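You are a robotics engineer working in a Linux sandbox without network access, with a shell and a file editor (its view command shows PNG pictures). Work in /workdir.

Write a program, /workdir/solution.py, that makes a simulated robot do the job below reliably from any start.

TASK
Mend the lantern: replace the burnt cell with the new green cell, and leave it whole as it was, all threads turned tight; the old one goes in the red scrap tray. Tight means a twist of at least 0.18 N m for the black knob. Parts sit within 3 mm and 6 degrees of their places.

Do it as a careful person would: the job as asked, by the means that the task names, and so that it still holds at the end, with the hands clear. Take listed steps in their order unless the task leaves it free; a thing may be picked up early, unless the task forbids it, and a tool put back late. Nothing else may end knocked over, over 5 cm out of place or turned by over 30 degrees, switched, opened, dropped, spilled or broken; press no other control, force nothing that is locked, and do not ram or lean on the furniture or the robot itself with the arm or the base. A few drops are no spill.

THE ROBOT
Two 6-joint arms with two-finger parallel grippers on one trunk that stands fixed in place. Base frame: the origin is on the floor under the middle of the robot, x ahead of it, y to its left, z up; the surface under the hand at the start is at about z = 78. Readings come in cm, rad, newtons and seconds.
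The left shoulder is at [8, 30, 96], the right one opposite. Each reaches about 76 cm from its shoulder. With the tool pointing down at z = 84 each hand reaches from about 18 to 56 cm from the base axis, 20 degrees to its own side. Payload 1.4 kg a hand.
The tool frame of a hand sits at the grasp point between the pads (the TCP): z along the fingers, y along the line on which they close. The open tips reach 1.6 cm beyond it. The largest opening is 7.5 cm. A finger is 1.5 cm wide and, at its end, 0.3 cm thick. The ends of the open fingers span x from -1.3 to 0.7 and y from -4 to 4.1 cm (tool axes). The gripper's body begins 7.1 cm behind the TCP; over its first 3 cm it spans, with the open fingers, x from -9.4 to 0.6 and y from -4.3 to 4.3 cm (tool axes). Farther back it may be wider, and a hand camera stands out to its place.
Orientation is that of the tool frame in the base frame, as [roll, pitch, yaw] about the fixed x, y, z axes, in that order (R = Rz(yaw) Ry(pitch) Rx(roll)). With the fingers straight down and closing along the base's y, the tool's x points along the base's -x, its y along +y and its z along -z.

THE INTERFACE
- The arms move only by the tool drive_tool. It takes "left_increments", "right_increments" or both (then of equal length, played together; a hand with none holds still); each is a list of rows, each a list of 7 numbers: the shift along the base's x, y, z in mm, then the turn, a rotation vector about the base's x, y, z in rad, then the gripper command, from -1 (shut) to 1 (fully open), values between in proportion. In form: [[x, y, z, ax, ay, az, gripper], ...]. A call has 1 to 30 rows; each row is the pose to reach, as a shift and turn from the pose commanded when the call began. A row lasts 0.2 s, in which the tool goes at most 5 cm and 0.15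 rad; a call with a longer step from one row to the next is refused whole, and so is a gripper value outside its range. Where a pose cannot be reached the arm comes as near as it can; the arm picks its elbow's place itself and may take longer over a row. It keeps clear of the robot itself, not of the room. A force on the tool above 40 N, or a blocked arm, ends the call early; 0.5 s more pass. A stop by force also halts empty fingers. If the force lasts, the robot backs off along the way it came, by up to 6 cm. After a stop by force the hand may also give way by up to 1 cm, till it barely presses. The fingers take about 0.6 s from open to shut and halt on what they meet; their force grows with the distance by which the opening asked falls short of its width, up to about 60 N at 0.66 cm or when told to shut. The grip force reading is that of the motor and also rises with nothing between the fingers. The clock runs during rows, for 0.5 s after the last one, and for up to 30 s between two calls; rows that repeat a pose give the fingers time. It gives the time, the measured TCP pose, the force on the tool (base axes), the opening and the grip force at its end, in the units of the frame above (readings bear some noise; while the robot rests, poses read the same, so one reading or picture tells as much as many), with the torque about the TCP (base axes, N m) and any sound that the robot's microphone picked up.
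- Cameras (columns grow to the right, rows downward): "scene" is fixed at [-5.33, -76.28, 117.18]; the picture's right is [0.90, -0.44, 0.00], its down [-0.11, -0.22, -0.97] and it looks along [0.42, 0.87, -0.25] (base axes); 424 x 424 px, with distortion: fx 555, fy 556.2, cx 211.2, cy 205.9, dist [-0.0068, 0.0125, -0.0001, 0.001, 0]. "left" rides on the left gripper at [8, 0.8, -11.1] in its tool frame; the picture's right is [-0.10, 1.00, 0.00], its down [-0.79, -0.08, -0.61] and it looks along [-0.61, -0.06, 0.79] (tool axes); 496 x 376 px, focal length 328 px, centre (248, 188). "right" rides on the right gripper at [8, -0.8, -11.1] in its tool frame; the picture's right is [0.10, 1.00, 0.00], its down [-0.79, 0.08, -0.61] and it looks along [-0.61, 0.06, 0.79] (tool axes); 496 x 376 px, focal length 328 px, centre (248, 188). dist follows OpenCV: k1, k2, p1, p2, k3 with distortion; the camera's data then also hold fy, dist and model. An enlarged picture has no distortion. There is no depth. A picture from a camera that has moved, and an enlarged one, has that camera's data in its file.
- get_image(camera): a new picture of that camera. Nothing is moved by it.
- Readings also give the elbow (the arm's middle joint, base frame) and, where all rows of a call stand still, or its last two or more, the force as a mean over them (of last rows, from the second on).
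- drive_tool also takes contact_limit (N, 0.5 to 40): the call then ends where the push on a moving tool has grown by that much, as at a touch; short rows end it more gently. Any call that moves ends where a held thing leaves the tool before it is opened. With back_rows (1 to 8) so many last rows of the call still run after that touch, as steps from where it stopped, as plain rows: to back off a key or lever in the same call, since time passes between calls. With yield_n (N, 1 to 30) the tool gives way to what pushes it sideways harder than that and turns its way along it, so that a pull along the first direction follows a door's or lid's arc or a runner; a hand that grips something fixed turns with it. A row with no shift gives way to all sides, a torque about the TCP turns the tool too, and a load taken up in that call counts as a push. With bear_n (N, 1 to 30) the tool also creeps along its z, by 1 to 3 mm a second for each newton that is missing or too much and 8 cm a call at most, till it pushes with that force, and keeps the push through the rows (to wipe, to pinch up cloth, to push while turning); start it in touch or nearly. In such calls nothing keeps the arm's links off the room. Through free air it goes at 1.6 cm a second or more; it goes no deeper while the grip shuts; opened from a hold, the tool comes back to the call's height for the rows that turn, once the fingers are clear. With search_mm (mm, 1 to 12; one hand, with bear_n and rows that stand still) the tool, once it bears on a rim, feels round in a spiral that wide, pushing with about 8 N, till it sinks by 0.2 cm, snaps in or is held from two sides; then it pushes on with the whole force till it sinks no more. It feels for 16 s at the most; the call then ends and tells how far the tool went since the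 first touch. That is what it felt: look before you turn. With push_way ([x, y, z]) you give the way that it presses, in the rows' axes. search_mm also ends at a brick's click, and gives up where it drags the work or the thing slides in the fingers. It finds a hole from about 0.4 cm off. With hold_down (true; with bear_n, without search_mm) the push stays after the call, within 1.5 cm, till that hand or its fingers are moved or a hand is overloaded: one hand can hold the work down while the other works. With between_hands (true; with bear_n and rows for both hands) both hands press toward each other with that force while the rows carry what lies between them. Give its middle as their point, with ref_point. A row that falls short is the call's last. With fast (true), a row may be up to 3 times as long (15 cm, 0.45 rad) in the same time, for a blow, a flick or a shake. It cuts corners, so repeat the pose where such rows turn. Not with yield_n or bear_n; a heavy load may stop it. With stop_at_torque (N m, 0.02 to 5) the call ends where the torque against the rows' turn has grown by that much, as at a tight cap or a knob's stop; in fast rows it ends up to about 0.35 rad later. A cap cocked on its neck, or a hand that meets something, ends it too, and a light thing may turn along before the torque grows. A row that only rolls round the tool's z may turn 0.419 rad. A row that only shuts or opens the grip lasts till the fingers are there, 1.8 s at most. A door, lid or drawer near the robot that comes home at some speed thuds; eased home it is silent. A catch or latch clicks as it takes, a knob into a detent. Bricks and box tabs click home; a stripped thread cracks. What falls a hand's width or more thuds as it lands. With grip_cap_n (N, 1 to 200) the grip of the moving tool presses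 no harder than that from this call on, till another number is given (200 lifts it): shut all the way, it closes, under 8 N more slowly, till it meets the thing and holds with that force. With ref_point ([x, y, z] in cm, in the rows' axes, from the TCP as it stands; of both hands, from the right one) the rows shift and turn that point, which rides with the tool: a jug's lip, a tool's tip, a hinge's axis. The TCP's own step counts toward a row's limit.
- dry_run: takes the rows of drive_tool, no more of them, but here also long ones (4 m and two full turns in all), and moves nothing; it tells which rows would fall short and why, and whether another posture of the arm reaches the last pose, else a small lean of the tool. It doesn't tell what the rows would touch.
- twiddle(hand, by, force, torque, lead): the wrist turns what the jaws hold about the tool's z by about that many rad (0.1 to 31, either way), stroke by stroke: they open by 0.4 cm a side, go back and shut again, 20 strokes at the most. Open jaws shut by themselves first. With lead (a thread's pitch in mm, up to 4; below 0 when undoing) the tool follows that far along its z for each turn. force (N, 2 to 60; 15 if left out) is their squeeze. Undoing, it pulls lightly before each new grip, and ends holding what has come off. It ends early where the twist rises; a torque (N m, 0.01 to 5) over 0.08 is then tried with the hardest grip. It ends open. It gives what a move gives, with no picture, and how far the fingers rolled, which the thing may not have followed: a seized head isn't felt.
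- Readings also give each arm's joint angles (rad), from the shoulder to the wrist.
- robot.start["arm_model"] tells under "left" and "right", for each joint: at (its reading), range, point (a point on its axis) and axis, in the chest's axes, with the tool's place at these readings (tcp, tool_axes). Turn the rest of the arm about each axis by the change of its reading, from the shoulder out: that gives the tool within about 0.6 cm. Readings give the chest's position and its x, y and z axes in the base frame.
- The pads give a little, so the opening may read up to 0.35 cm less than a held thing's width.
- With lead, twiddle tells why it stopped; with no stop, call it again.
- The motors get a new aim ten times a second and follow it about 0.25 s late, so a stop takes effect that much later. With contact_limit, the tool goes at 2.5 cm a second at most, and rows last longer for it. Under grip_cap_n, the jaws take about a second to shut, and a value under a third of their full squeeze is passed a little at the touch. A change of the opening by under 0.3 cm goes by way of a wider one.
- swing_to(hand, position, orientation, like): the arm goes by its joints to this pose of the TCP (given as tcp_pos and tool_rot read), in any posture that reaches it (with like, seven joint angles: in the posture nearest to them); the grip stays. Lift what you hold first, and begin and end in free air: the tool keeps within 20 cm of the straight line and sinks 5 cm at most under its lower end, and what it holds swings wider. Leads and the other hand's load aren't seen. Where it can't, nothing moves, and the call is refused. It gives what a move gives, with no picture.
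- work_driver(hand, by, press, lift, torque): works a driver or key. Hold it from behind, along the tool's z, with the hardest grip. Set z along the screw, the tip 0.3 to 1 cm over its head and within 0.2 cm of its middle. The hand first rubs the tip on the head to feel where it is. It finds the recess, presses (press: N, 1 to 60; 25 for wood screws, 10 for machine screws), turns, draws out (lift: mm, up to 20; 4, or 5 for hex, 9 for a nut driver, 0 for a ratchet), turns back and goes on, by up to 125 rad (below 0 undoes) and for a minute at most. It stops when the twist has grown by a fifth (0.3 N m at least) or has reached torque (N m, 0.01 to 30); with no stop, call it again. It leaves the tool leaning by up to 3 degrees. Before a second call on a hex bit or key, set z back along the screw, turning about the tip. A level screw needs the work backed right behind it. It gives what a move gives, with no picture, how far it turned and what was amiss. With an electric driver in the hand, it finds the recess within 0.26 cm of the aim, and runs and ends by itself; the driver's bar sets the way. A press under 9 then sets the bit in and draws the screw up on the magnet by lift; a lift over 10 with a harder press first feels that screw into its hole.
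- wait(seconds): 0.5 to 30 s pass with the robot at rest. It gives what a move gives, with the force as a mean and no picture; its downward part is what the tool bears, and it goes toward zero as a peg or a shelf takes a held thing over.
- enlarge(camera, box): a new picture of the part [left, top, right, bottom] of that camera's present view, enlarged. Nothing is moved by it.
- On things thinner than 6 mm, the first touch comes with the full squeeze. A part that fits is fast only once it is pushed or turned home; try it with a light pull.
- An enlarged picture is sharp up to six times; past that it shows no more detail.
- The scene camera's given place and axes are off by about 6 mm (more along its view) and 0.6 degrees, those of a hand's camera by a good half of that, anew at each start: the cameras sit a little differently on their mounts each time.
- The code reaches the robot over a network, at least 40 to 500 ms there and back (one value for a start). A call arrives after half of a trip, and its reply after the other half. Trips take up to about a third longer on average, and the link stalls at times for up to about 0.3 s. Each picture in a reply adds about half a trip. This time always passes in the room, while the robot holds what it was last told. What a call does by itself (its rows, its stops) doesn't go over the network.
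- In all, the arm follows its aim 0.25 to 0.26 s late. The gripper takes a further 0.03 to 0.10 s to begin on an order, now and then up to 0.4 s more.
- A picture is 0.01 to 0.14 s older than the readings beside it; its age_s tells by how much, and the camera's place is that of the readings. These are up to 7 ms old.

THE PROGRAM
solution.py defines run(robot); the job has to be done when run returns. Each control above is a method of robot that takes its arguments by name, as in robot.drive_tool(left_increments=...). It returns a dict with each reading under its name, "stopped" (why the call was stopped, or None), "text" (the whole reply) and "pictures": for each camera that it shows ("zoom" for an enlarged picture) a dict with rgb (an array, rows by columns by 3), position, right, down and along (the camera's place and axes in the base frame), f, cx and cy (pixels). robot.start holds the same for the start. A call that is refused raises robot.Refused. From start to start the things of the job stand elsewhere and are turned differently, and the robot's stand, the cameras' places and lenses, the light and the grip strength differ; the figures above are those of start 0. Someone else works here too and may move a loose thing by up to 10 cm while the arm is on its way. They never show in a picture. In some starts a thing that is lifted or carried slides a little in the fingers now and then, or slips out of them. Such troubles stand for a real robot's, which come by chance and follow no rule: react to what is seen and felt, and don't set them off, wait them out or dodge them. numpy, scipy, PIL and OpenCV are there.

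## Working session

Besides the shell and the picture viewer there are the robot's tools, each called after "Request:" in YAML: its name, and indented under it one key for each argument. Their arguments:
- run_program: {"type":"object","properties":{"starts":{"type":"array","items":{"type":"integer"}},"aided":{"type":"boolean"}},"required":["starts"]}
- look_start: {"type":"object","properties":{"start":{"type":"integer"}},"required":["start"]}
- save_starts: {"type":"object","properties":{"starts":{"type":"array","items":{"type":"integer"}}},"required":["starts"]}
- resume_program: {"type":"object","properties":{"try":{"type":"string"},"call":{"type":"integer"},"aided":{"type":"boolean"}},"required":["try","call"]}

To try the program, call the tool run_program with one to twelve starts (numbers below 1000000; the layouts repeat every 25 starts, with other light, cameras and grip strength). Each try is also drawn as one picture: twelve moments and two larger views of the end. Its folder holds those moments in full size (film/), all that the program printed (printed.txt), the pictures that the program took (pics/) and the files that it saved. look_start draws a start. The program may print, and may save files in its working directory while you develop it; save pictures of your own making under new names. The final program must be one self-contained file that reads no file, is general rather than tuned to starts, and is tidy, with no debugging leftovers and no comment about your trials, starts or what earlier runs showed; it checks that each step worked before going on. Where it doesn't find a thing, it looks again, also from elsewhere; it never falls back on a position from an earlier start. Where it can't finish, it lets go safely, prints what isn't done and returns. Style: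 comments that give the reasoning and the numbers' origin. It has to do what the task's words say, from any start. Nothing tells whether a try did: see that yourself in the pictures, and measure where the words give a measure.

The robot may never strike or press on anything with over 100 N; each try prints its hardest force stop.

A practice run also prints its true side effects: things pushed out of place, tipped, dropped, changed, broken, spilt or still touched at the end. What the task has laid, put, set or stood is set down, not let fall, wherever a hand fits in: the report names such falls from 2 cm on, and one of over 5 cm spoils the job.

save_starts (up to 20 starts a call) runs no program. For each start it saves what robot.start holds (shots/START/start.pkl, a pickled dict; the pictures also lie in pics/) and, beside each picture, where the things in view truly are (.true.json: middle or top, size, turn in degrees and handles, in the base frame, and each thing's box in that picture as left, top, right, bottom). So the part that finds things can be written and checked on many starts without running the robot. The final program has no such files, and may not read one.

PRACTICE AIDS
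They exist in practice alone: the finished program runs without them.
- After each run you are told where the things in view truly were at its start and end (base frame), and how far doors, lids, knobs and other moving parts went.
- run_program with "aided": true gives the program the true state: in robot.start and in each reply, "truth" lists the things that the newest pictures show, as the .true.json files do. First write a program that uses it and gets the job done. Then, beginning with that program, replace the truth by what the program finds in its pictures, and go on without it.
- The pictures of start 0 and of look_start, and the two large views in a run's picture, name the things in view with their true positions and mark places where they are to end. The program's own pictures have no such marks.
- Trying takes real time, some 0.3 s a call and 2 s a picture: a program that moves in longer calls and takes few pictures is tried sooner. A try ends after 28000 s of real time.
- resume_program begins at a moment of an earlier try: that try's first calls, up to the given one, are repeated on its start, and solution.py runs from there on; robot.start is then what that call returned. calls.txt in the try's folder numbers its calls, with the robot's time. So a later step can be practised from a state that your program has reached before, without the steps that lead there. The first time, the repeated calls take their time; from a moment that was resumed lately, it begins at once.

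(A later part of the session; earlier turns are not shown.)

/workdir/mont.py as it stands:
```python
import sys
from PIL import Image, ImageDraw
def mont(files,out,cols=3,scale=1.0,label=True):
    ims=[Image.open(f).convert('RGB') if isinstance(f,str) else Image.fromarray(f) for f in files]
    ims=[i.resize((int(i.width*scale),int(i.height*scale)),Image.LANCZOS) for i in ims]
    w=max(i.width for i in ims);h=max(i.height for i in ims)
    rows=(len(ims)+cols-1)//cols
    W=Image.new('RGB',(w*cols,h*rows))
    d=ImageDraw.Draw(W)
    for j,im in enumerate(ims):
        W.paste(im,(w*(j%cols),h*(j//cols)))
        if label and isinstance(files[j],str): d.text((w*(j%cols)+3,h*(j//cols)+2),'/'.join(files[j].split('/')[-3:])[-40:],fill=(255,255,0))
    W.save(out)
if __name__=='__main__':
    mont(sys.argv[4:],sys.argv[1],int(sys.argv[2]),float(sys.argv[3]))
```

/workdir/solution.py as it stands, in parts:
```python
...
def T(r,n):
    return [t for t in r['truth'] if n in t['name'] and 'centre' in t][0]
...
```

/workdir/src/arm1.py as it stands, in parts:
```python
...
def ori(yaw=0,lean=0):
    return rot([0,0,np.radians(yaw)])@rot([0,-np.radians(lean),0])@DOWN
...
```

View /workdir/m.png

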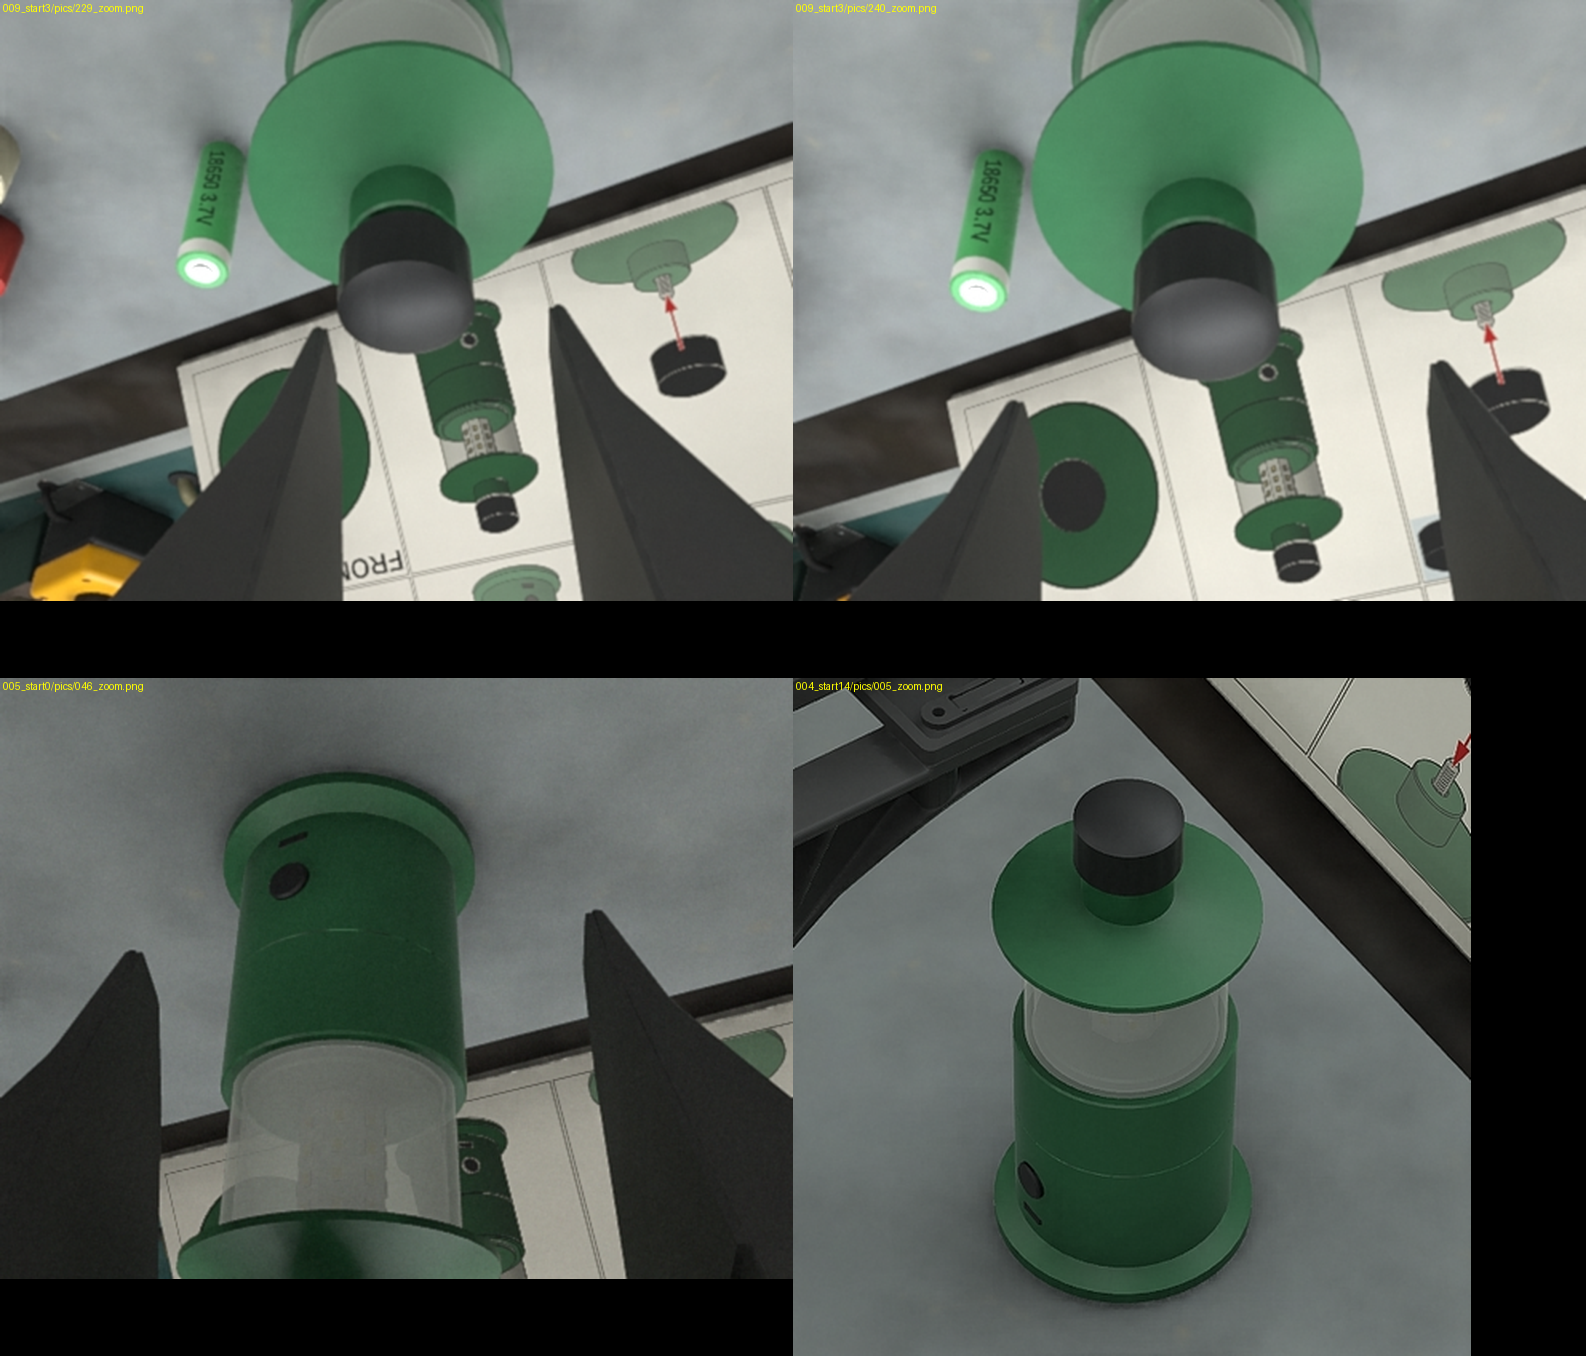

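```bash
cd /workdir; cat > src/geo.py <<'E'
import numpy as np
import cv2
from scipy.spatial.transform import Rotation

UP = np.array([0.0, 0.0, 1.0])


def unit(v):
    return v / np.linalg.norm(v)


def rot(v):
    """Rotation matrix of a rotation vector."""
    return cv2.Rodrigues(np.array(v, float))[0]


def rotvec(R):
    return Rotation.from_matrix(R).as_rotvec()


def turn(degrees):
    """Rotation about the vertical, anticlockwise from above."""
    return rot(UP * np.radians(degrees))


def swing(a, b):
    """Rotation vector of the shortest turn from direction a to direction b."""
    c = np.cross(a, b)
    s = np.linalg.norm(c)
    return c * (np.arctan2(s, a @ b) / s) if s > 1e-9 else np.zeros(3)


def angle(a, b):
    return np.degrees(np.linalg.norm(swing(unit(a), unit(b))))


def wrap(degrees):
    return (degrees + 180.0) % 360.0 - 180.0


def heading(v):
    return np.degrees(np.arctan2(v[1], v[0]))


def at(xy, z):
    return np.array([xy[0], xy[1], z], float)


def across(axis):
    """Two unit vectors square to an axis."""
    e = unit(np.cross(axis, [0.0, 1.0, 0.0] if abs(axis[1]) < 0.9 else [1.0, 0.0, 0.0]))
    return e, np.cross(axis, e)


class Pose:
    """A rigid placement: x -> R x + p."""

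    def __init__(self, p=(0, 0, 0), R=np.eye(3)):
        self.p, self.R = np.array(p, float), np.array(R, float)

    def __call__(self, x):
        return np.asarray(x, float) @ self.R.T + self.p

    def __matmul__(self, other):
        return Pose(self(other.p), self.R @ other.R)

    def inv(self):
        return Pose(-self.R.T @ self.p, self.R.T)

    @property
    def axis(self):
        return self.R[:, 2]

    def shifted(self, d):
        return Pose(self.p + d, self.R)

    def raised(self, h):
        """Slid along its own axis."""
        return self.shifted(self.axis * h)

    def turned(self, R, about):
        return Pose(about + R @ (self.p - about), R @ self.R)

    def toward(self, other, share):
        return Pose(self.p + (other.p - self.p) * share,
                    rot(rotvec(other.R @ self.R.T) * share) @ self.R)
E
cat > src/vis0.py <<'E'
from geo import *
class View:
    def __init__(s,pic,pose=None):
        s.rgb=np.asarray(pic['rgb']).astype(np.float32)
        u,_,v=np.linalg.svd(np.array([pic['right'],pic['down'],pic['along']],float).T)
        s.read=Pose(pic['position'],u@v);s.pose=pose or s.read
        s.f=np.array([pic['f'],pic.get('fy',pic['f'])]);s.c=np.array([pic['cx'],pic['cy']],float)-0.5
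        s.h,s.w=s.rgb.shape[:2]
        if 'dist' in pic:
            K=np.array([[s.f[0],0,s.c[0]],[0,s.f[1],s.c[1]],[0,0,1]]);s.rgb=cv2.undistort(s.rgb,K,np.array(pic['dist'],float))
        s.hidden=np.zeros((s.h,s.w),np.uint8)
        b=cv2.GaussianBlur(s.rgb,(0,0),0.8);R,G,B=b[...,0],b[...,1],b[...,2];lum=b.mean(2)
        s.maps={'green':(G-(R+B)/2)/(lum+15),'dark':-0.45*np.log(b.max(2)+12)}
        s.lin={'green':G-(R+B)/2,'dark':-b.max(2)}
    def project(s,X):
        x=(np.asarray(X)-s.pose.p)@s.pose.R
        return x[...,:2]/np.maximum(x[...,2:],1e-3)*s.f+s.c
    def ray(s,uv):
        uv=np.asarray(uv,float);d=np.concatenate([(uv-s.c)/s.f,np.ones(uv.shape[:-1]+(1,))],-1)
        return d@s.pose.R.T
    def on_plane(s,uv,z):
        d=s.ray(uv);return s.pose.p+d*((z-s.pose.p[2])/d[...,2:])
    def sample(s,img,uv):
        uv=np.asarray(uv,np.float32)
        return cv2.remap(img,uv[...,0],uv[...,1],cv2.INTER_LINEAR,borderMode=cv2.BORDER_REPLICATE)
# solids: (z0,z1,r0,r1,material)
def blocked(solids,pose,eye,X,shrink=0.0):
    inv=pose.inv();c=inv(eye);d=inv(X)-c;hit=np.zeros(len(X),bool)
    dz=np.where(np.abs(d[:,2])<1e-6,1e-6,d[:,2])
    for z0,z1,r0,r1,_ in solids:
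        ta,tb=(z0+shrink-c[2])/dz,(z1-shrink-c[2])/dz
        lo,hi=np.maximum(np.minimum(ta,tb),0),np.minimum(np.maximum(ta,tb),1)
        k=(r1-r0)/(z1-z0);ra=r0-shrink+k*(c[2]-z0);rb=k*d[:,2]
        A=d[:,0]**2+d[:,1]**2-rb**2;B=c[0]*d[:,0]+c[1]*d[:,1]-ra*rb;C=c[0]**2+c[1]**2-ra**2
        mid=np.clip(-B/np.where(np.abs(A)<1e-9,1e-9,A),lo,np.maximum(lo,hi))
        hit|=(lo<hi)&(np.min([A*t*t+2*B*t+C for t in(lo,hi,mid)],0)<0)
    return hit
def outline(view,bodies,k,step=0.25):
    """samples on the silhouette of body k"""
    solids,pose=bodies[k];eye=view.pose.p;c=pose.inv()(eye)
    X=[];T=[];O=[];M=[];I=[]
    for i,(z0,z1,r0,r1,m) in enumerate(solids):
        if m is None: continue
        for e,(r,z) in enumerate(((r0,z0),(r1,z1))):
            a=np.linspace(0,2*np.pi,max(12,int(2*np.pi*r/step)),endpoint=False)
            rad=np.c_[np.cos(a),np.sin(a),0*a]
            X.append(rad*r+[0,0,z]);T.append(np.c_[-np.sin(a),np.cos(a),0*a]);O.append(rad);M+=[m]*len(a);I+=[i*3+e]*len(a)
        dist=np.hypot(c[0],c[1]);rc=r0+(r1-r0)*(c[2]-z0)/(z1-z0)
        if abs(rc)<dist and z1-z0>step:
            for sg in(-1,1):
                a=np.arctan2(c[1],c[0])+sg*np.arccos(rc/dist);rad=np.array([np.cos(a),np.sin(a),0])
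                n=int((z1-z0)/step);t=((np.arange(n)+.5)/n)[:,None]
                p0,p1=rad*r0+[0,0,z0],rad*r1+[0,0,z1]
                X.append(p0+(p1-p0)*t);T.append(np.tile(unit(p1-p0),(n,1)));O.append(np.tile(rad,(n,1)));M+=[m]*n;I+=[i*3+2]*n
    X=pose(np.vstack(X));T=np.vstack(T)@pose.R.T;O=np.vstack(O)@pose.R.T;M=np.array(M);I=np.array(I)
    N=np.cross(X-eye,T);N/=np.linalg.norm(N,axis=1)[:,None];N*=np.sign((N*O).sum(1))[:,None]
    keep=np.ones(len(X),bool);out=X+N*0.02;far=X+N*0.12;far=eye+(far-eye)*3
    for so,po in bodies:
        keep&=~blocked(so,po,eye,out)
        for m in set(M):
            same=[x for x in so if x[4]==m];sel=keep&(M==m)
            if same and sel.any(): keep[sel]=~blocked(same,po,eye,far[sel])
    uv=view.project(X);n=(N@view.pose.R)[:,:2];n/=np.linalg.norm(n,axis=1)[:,None]
    keep&=(uv[:,0]>3)&(uv[:,0]<view.w-4)&(uv[:,1]>3)&(uv[:,1]<view.h-4)
    iu=np.clip(uv,0,[view.w-1,view.h-1]).round().astype(int);keep&=view.hidden[iu[:,1],iu[:,0]]==0
    return X[keep],N[keep],uv[keep],n[keep],M[keep],I[keep]
def seek(view,uv,n,M,reach):
    s=np.arange(-reach-2,reach+2.01,0.5);t=n[:,::-1]*[1,-1]
    off=np.zeros(len(uv));strength=np.zeros(len(uv))
    for m in set(M):
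        k=M==m;P=uv[k,None]+s[None,:,None]*n[k,None]
        def slope(img):
            v=sum(view.sample(img,P+d*t[k,None]) for d in(-1.5,0,1.5))/3
            return v[:,:-4]-v[:,4:]
        g=slope(view.maps[m]);ss=s[2:-2]
        j=np.argmax(np.minimum(g,.25+.2*g)*np.exp(-.5*(ss/reach)**2),1);rows=np.arange(len(j))
        lin=np.where(np.abs(ss[None]-ss[j][:,None])<=1.5,slope(view.lin[m]),-1e3)
        j2=np.clip(np.argmax(lin,1),1,len(ss)-2);l=slope(view.lin[m]);a,b,c=l[rows,j2-1],l[rows,j2],l[rows,j2+1]
        off[k]=ss[j2]+.5*np.clip((a-c)/np.minimum(2*(a-2*b+c),-1e-6),-1,1);strength[k]=g[rows,j]
    return off,strength
def coarse(view,bodies,ks,window):
    S=[outline(view,bodies,k,.35) for k in ks];uv,n,M=[np.concatenate([x[i] for x in S]) for i in(2,3,4)]
    st=max(1,int(window/25));g=np.arange(-int(window),int(window)+1,st);du,dv=np.meshgrid(g,g);score=np.zeros(du.shape)
    for m in set(M):
        b=cv2.GaussianBlur(view.maps[m],(0,0),max(1.5,st*1.2));sc=max(1.5,st*1.2)*2.5/8
        G=np.pad(np.dstack([cv2.Sobel(b,-1,1,0),cv2.Sobel(b,-1,0,1)])*sc*(view.hidden==0)[...,None],((g[-1]+2-g[0],)*2,(g[-1]+2-g[0],)*2,(0,0)))
        for (u,v),nn in zip(uv[M==m].round().astype(int)+g[-1]+2-g[0],n[M==m]):
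            p=G[v+g[0]:v+g[-1]+1:st,u+g[0]:u+g[-1]+1:st]
            score+=np.clip(-(p@nn)-.7*np.abs(p@[nn[1],-nn[0]]),0,.2)
    score*=np.exp(-.15*(du**2+dv**2)/window**2)
    j=np.unravel_index(np.argmax(score),score.shape)
    return np.array([du[j],dv[j]],float),score[j]/max(len(uv),1)/.2
def fit(view,bodies,ks,window=0,sig=(1.0,4.0),reaches=(10,8,6,4,3,2.5,2.5)):
    bodies=list(bodies);X=np.vstack([outline(view,bodies,k)[0] for k in ks]);cen=X.mean(0)
    def move(R,about,t=0):
        for k in ks: bodies[k]=(bodies[k][0],bodies[k][1].turned(R,about).shifted(t))
    if window:
        d,sc=coarse(view,bodies,ks,window);u=view.project(cen)
        R=rot(swing(unit(view.ray(u)),unit(view.ray(u+d))));move(R,view.pose.p);cen=view.pose.p+R@(cen-view.pose.p)
    e1,e2=across(bodies[ks[0]][1].axis);x=np.zeros(5);P=np.diag(1/np.array([sig[0]]*3+[np.radians(sig[1])]*2)**2)
    for reach in reaches:
        S=[outline(view,bodies,k) for k in ks];X,N,uv,n,M,I=[np.concatenate(z) for z in zip(*S)]
        off,st=seek(view,uv,n,M,reach)
        px=view.f[0]/((X-view.pose.p)@view.pose.axis)*np.linalg.norm(X-view.pose.p,axis=1)/((X-view.pose.p)@view.pose.axis)
        px=view.f[0]/((X-view.pose.p)@view.pose.axis)/np.linalg.norm((N@view.pose.R)[:,:2],axis=1)
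        J=np.c_[N,(np.cross(e1,X-cen)*N).sum(1),(np.cross(e2,X-cen)*N).sum(1)]*px[:,None]
        w0=np.clip((st-.03)/.08,0,1);d=np.zeros(5)
        for sc in(reach,reach/2,max(.6,reach/4),max(.5,reach/5)):
            r=off-J@d;w=w0/(1+(r/sc)**2)**2/4
            H=J.T@(J*w[:,None])+P;d=np.linalg.solve(H,J.T@(w*off)-P@x)
        x+=d;move(rot(e1*d[3]+e2*d[4]),cen,d[:3]);cen=cen+d[:3]
    r=off-J@d;good=(np.abs(r)<1.2)&(w0>.5)
    return bodies,dict(share=good.mean(),n=len(r),rms=np.sqrt(np.mean(r[good]**2)),sd=np.sqrt(np.diag(np.linalg.inv(H))),uv=uv,nn=n,off=off,good=good,I=I,r=r/px,K=np.concatenate([[k]*len(s[0]) for k,s in zip(ks,S)]),J=J,w=w,px=px,N=N,X=X)
def draw(view,res,scale=2):
    im=cv2.resize(np.clip(view.rgb*1.3,0,255).astype(np.uint8),None,fx=scale,fy=scale,interpolation=cv2.INTER_CUBIC)
    for u,g in zip(res['uv'],res['good']): cv2.circle(im,tuple(((u+.5)*scale-.5).round().astype(int).tolist()),1,(255,255,0) if g else (255,0,0),-1)
    return im
E
cat > util.py <<'E'
import sys,json,glob,pickle,numpy as np
sys.path.insert(0,'/workdir/src')
from PIL import Image
from mont import mont
np.set_printoptions(precision=2,suppress=True,linewidth=200)
def load(f):
    p=json.load(open(f[:-4]+'.json'));p['rgb']=np.array(Image.open(f).convert('RGB'));return p
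E
cat > t1.py <<'E'
from util import *
from vis0 import *
BODY=[(0,.3,3.6,3.6,'green'),(.3,.6,3.6,3.0,'green'),(.6,7.6,3,3,'green'),(7.6,11.6,2.7,2.7,None),(11.5,11.7,3.5,3.5,'green'),(11.7,12.7,3.5,1.2,'green'),(12.7,13.8,1.2,1.2,'green'),(13.8,15.3,1.4,1.4,'dark'),(15.3,15.5,1.4,.5,'dark')]
D=[('runs/004_start14/pics/005_zoom.png',(48.5,20)),('runs/005_start0/pics/003_left.png',(43.5,15)),('runs/005_start0/pics/045_left.png',(43.5,15)),('runs/005_start0/pics/046_zoom.png',(43.5,15)),('runs/006_start3/pics/005_left.png',(38.5,20)),('runs/006_start3/pics/009_left.png',(38.5,20))]
D+=[(f,(38.5,20)) for f in sorted(glob.glob('runs/008_start3/pics/*left.png'))[1:3]]
if __name__=='__main__':
  ims=[];RR={}
  for f,xy in D:
    v=View(load(f));b,res=fit(v,[(BODY,Pose(at(xy,78.8)))],[0],window=45 if v.f[0]<1000 else 80)
    p=b[0][1];print(f[-30:],p([0,0,14.6])-at(xy,93.4),np.degrees(swing(UP,p.axis)),res['n'],round(res['share'],2),round(res['rms'],2),res['sd'][:3]*10,np.degrees(res['sd'][3:]))
    print('    ',{(int(i//3),int(i%3)):round(float(np.median(res['r'][res['I']==i])*10),1) for i in set(res['I'])})
    ims.append(draw(v,res,1))
  mont(ims,'m.png',3)
E
time python3 t1.py
```

```text
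/004_start14/pics/005_zoom.png [-1.36  0.31  0.85] [ 0.23  0.51 -0.  ] 377 0.71 0.43 [0.94 1.44 2.04] [0.2  0.15]
     {(0, 0): 0.0, (0, 1): 0.2, (0, 2): -0.0, (1, 0): 0.2, (2, 1): -0.1, (2, 2): -0.0, (4, 0): -0.7, (4, 1): 0.3, (5, 0): 0.3, (7, 0): 0.1, (7, 1): -0.6, (7, 2): -0.1, (8, 0): -0.6}
s/005_start0/pics/003_left.png [-0.   -2.01  2.37] [-1.89 -8.02  0.  ] 359 0.72 0.5 [0.68 0.44 0.71] [0.23 0.31]
     {(0, 0): -0.1, (0, 1): -0.0, (0, 2): -0.0, (1, 0): -0.0, (2, 1): -0.1, (2, 2): -0.2, (4, 0): -0.6, (4, 1): 0.3, (5, 0): 0.3, (7, 0): 0.6, (7, 1): 0.4, (7, 2): -0.3, (8, 0): 0.4}
s/005_start0/pics/045_left.png [-0.89 -1.96  2.9 ] [-1.42 -7.19  0.  ] 347 0.65 0.51 [0.74 0.52 0.38] [0.28 0.33]
     {(0, 0): -0.2, (0, 1): -0.1, (0, 2): -0.3, (1, 0): -0.1, (2, 1): -0.9, (2, 2): -0.3, (4, 0): 0.0, (4, 1): 0.2, (5, 0): 0.2, (5, 1): -0.5, (5, 2): -0.6, (6, 0): -0.5, (6, 2): -1.3, (7, 0): -0.1, (7, 1): 0.3, (7, 2): -0.1, (8, 0): 0.3, (8, 1): 1.7}
s/005_start0/pics/046_zoom.png [ 0.6  -1.91  1.17] [-3.14 -0.19  0.  ] 289 0.14 0.64 [1.51 0.83 0.86] [0.96 1.52]
     {(0, 0): 0.4, (0, 1): -0.3, (0, 2): -1.4, (1, 0): -0.3, (2, 1): 0.2, (2, 2): 0.3, (4, 0): -0.0, (4, 1): 0.1, (5, 0): 0.1, (5, 1): 0.3, (5, 2): -0.9, (6, 0): 0.3, (6, 2): -0.1}
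s/006_start3/pics/005_left.png [0.33 0.08 0.42] [ 0.72 -1.47  0.  ] 356 0.87 0.31 [0.23 0.13 0.64] [0.13 0.17]
     {(0, 0): -0.1, (0, 1): 0.0, (0, 2): -0.2, (1, 0): 0.0, (4, 0): -0.1, (4, 1): 0.1, (5, 0): 0.1, (7, 0): 0.3, (7, 1): -0.9, (7, 2): -0.1, (8, 0): -0.9}
s/006_start3/pics/009_left.png [0.2  0.03 0.37] [ 0.55 -1.37  0.  ] 373 0.8 0.42 [0.2  0.12 0.7 ] [0.12 0.15]
     {(0, 0): -0.1, (0, 1): 0.1, (0, 2): -0.2, (1, 0): 0.1, (2, 1): 0.3, (2, 2): -0.1, (4, 0): -0.1, (4, 1): 0.2, (5, 0): 0.2, (7, 0): 0.3, (7, 1): -0.6, (7, 2): -0.2, (8, 0): -0.6}
s/008_start3/pics/005_left.png [0.43 0.16 0.66] [-0.87 -2.06  0.  ] 228 0.81 0.5 [0.26 0.34 0.58] [0.58 0.49]
     {(2, 1): 0.3, (2, 2): 0.3, (4, 0): -0.3, (4, 1): 0.0, (5, 0): 0.0, (7, 0): 0.0, (7, 1): -0.0, (7, 2): -0.3, (8, 0): -0.0}
s/008_start3/pics/010_left.png [0.32 0.1  0.72] [-0.43 -1.6   0.  ] 276 0.76 0.41 [0.22 0.29 0.33] [0.4  0.29]
     {(0, 1): -0.4, (1, 0): -0.4, (2, 1): -0.3, (2, 2): 0.1, (4, 0): -0.5, (4, 1): 0.0, (5, 0): 0.0, (7, 0): 0.5, (7, 1): -1.4, (7, 2): -0.3, (8, 0): -1.4}
real	0m2.012s
user	0m1.938s
sys	0m0.144s
```

View /workdir/m.png

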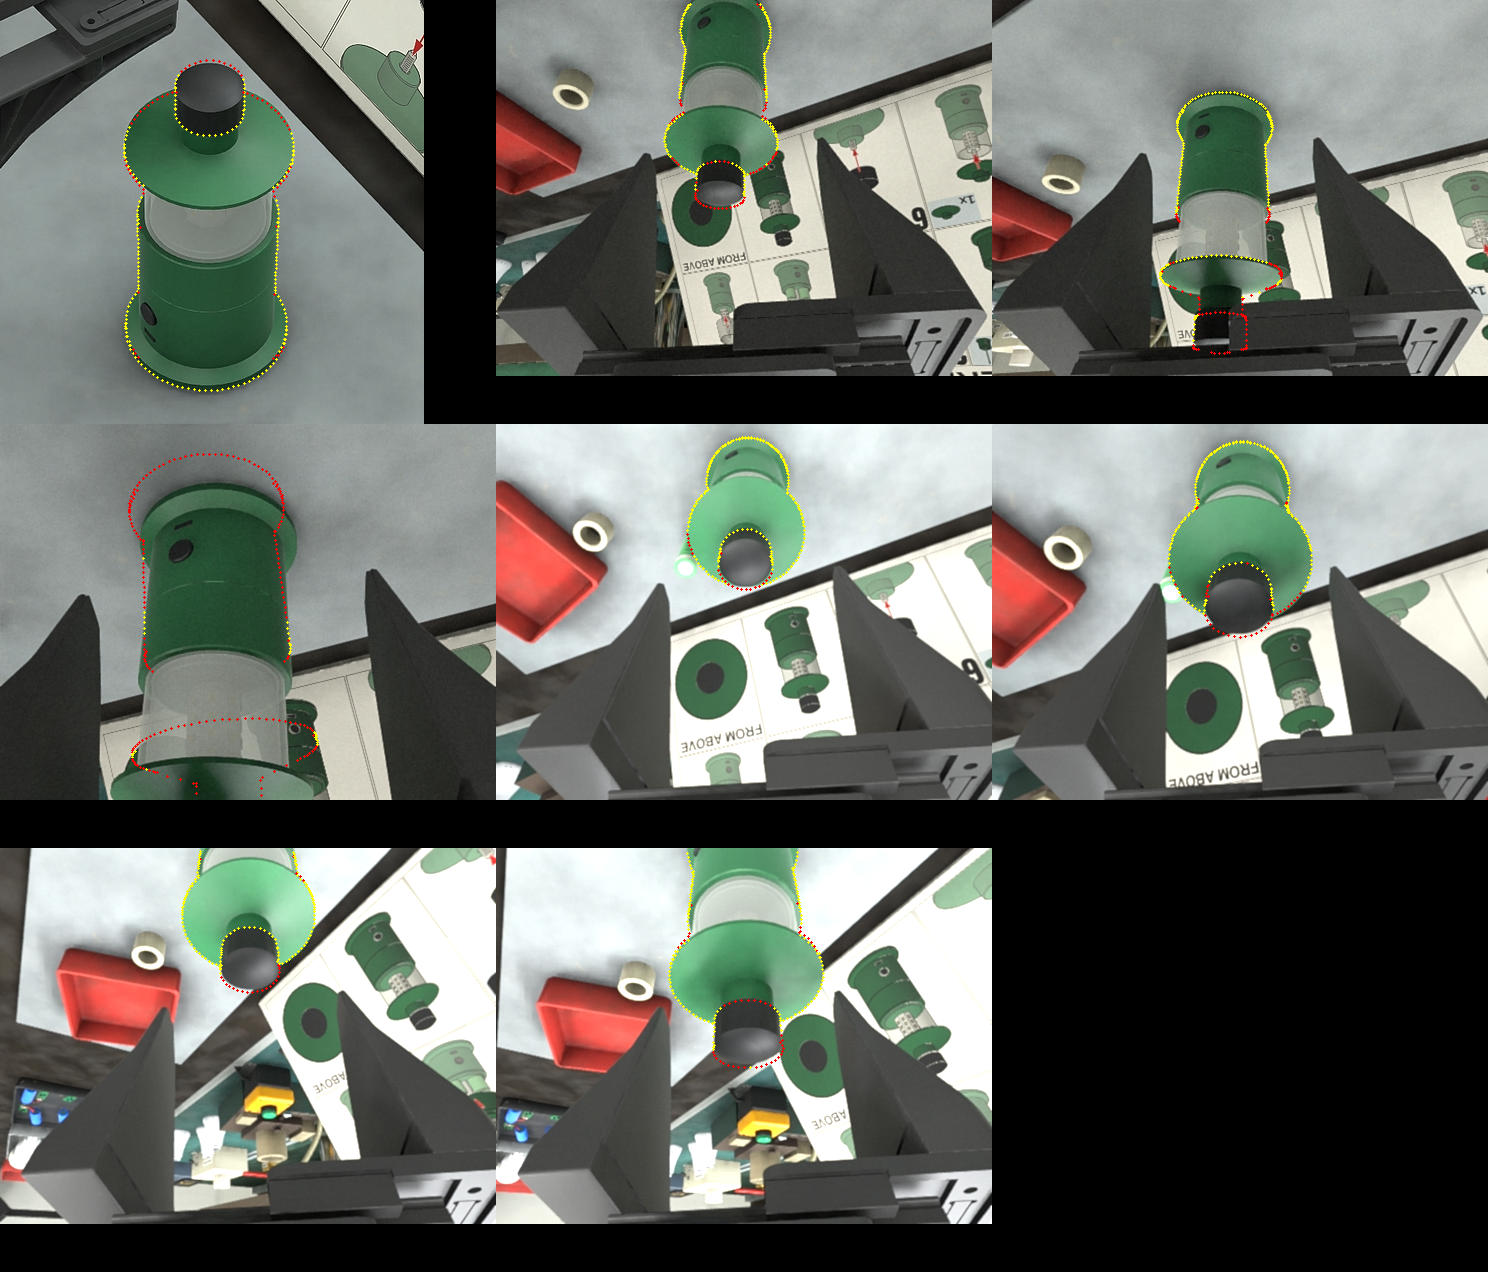

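```bash
cd /workdir; cat > t2.py <<'E'
from util import *
from vis0 import *
ims=[]
def tool(s,h): return Pose(s[h+'_tcp_pos'],Rotation.from_euler('xyz',s[h+'_tool_rot']).as_matrix())
for i in (0,3,5,14):
    s=pickle.load(open(f'shots/{i}/start.pkl','rb'));v=View(s['pictures']['left']);T=tool(s,'left')
    m=T.inv()@v.read;print(i,m.p,m.R.T.ravel())
    im=v.rgb.astype(np.uint8).copy()
    for sg in(-1,1):
        for X in ([.7,3.75*sg,1.6],[-.7,3.75*sg,1.6],[.6,3.75*sg,-7.1],[.6,3.75*sg,0]):
            u=v.project(T(X));cv2.circle(im,tuple(u.round().astype(int).tolist()),2,(255,0,0),-1)
    ims.append(im)
for f in ('runs/005_start0/pics/003_left.png','runs/005_start0/pics/045_left.png'):
    v=View(load(f));print(v.read.p,v.read.axis);im=v.rgb.astype(np.uint8).copy()
    for X in([43.5,15,78.8],[43.5,15,93.4],[48.5,-7,82.3],[36.5,-7,82.3],[54.5,-10,78.8],[54.5,0,78.8],[54.5,10,78.8],[54.5,20,78.8],[54.5,30,78.8]):
        u=v.project(np.array(X));cv2.circle(im,tuple(u.round().astype(int).tolist()),3,(255,255,0),-1)
    ims.append(im)
mont(ims,'m.png',3)
E
python3 t2.py
```

```text
0 [  8.1    0.74 -11.12] [-0.1   1.   -0.   -0.79 -0.08 -0.61 -0.61 -0.06  0.79]
3 [  8.01   0.84 -11.1 ] [-0.1   1.   -0.   -0.79 -0.08 -0.61 -0.61 -0.06  0.79]
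5 [  8.03   0.76 -11.1 ] [-0.1   1.   -0.   -0.79 -0.08 -0.61 -0.61 -0.06  0.79]
14 [  8.     0.73 -11.1 ] [-0.1   1.    0.   -0.79 -0.08 -0.61 -0.61 -0.06  0.79]
[ 28.49  22.01 103.53] [ 0.82 -0.41 -0.4 ]
[25.92 22.82 96.52] [ 0.82 -0.4  -0.41]
```

View /workdir/m.png

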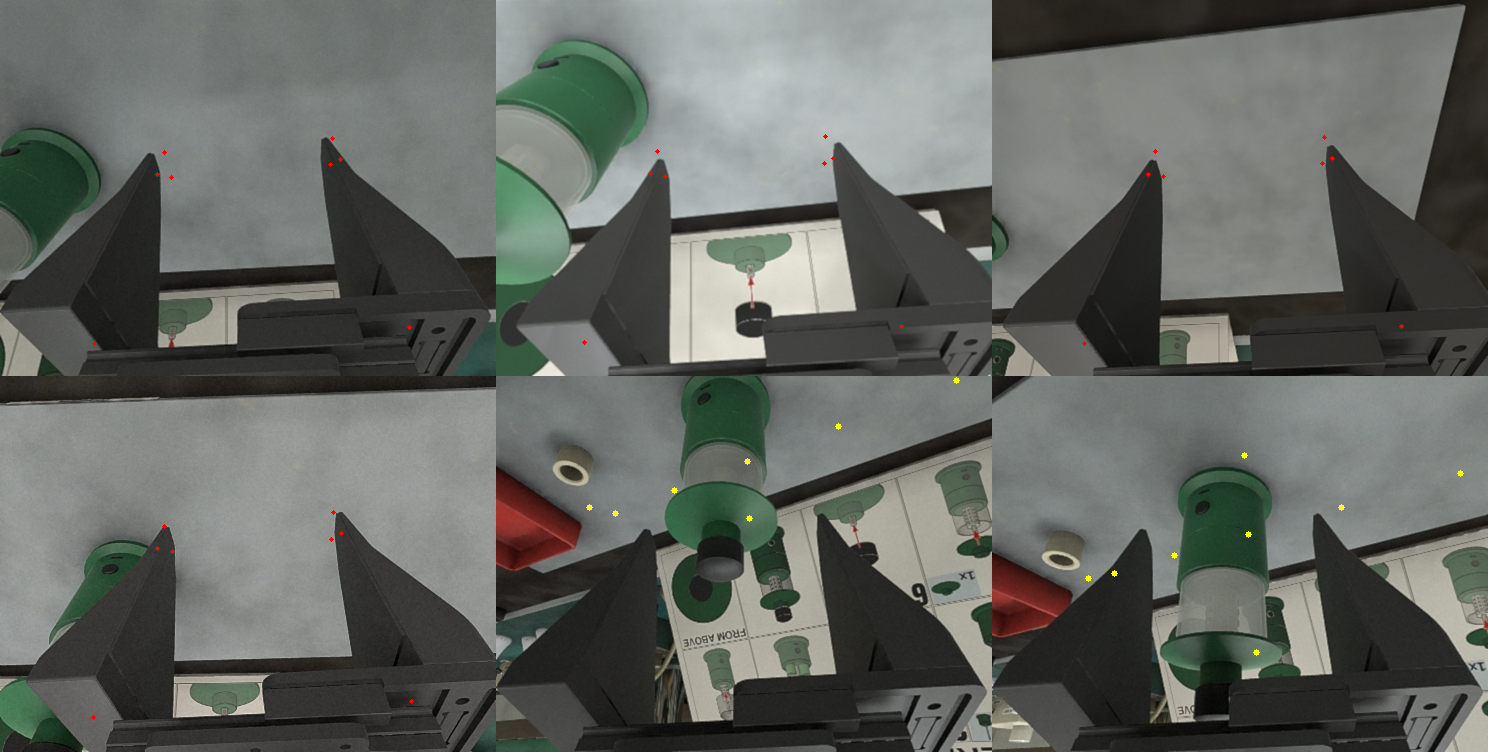

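```bash
cd /workdir; cat src/arm1.py - > solution.py <<'E'
def run(robot):
    t0=time.time()
    a=A(robot)
    L=np.array([t for t in robot.start['truth'] if t['name']=='lantern body'][0]['centre']);L[2]=87
    rad=np.degrees(np.arctan2(L[1]-30,L[0]-6))
    a.move(a.cp+[-5,0,12],ori(0,20))
    out=[]
    def look(yaw,lean,d,zoom=False):
        R=ori(rad+yaw,lean);p=L-R@np.array([-.61,-.06,.79])*d-R@np.array([8,.8,-11.1])
        a.move(p,R,speed=3.5,hold=1)
        pic=robot.get_image(camera='left')['pictures']['left']
        out.append(dict(pic=pic,r=a.log[-1]['r'],q=a.q.copy(),qc=a.log[-1]['qc'],key=(yaw,lean,d)))
        if zoom:
            out.append(dict(out[-1],pic=robot.enlarge(camera='left',box=[133,95,363,270])['pictures']['zoom']))
    for y,l,d,z in [(0,20,30,1),(0,0,28,1),(-30,0,28,0),(-60,0,28,0),(-85,0,28,0),(-60,20,28,0),(-30,30,28,1),(0,35,28,1),(0,20,30,0),(30,30,28,0),(60,20,28,0),(85,0,28,0),(60,0,28,0),(30,0,28,0),(0,0,28,0),(0,10,36,0),(0,20,30,0)]:
        look(y,l,d,z)
    pickle.dump(dict(start=robot.start,L=L,out=out),open('cal.pkl','wb'))
    print('real',t0,time.time())
E
```

```text
(no output)
```

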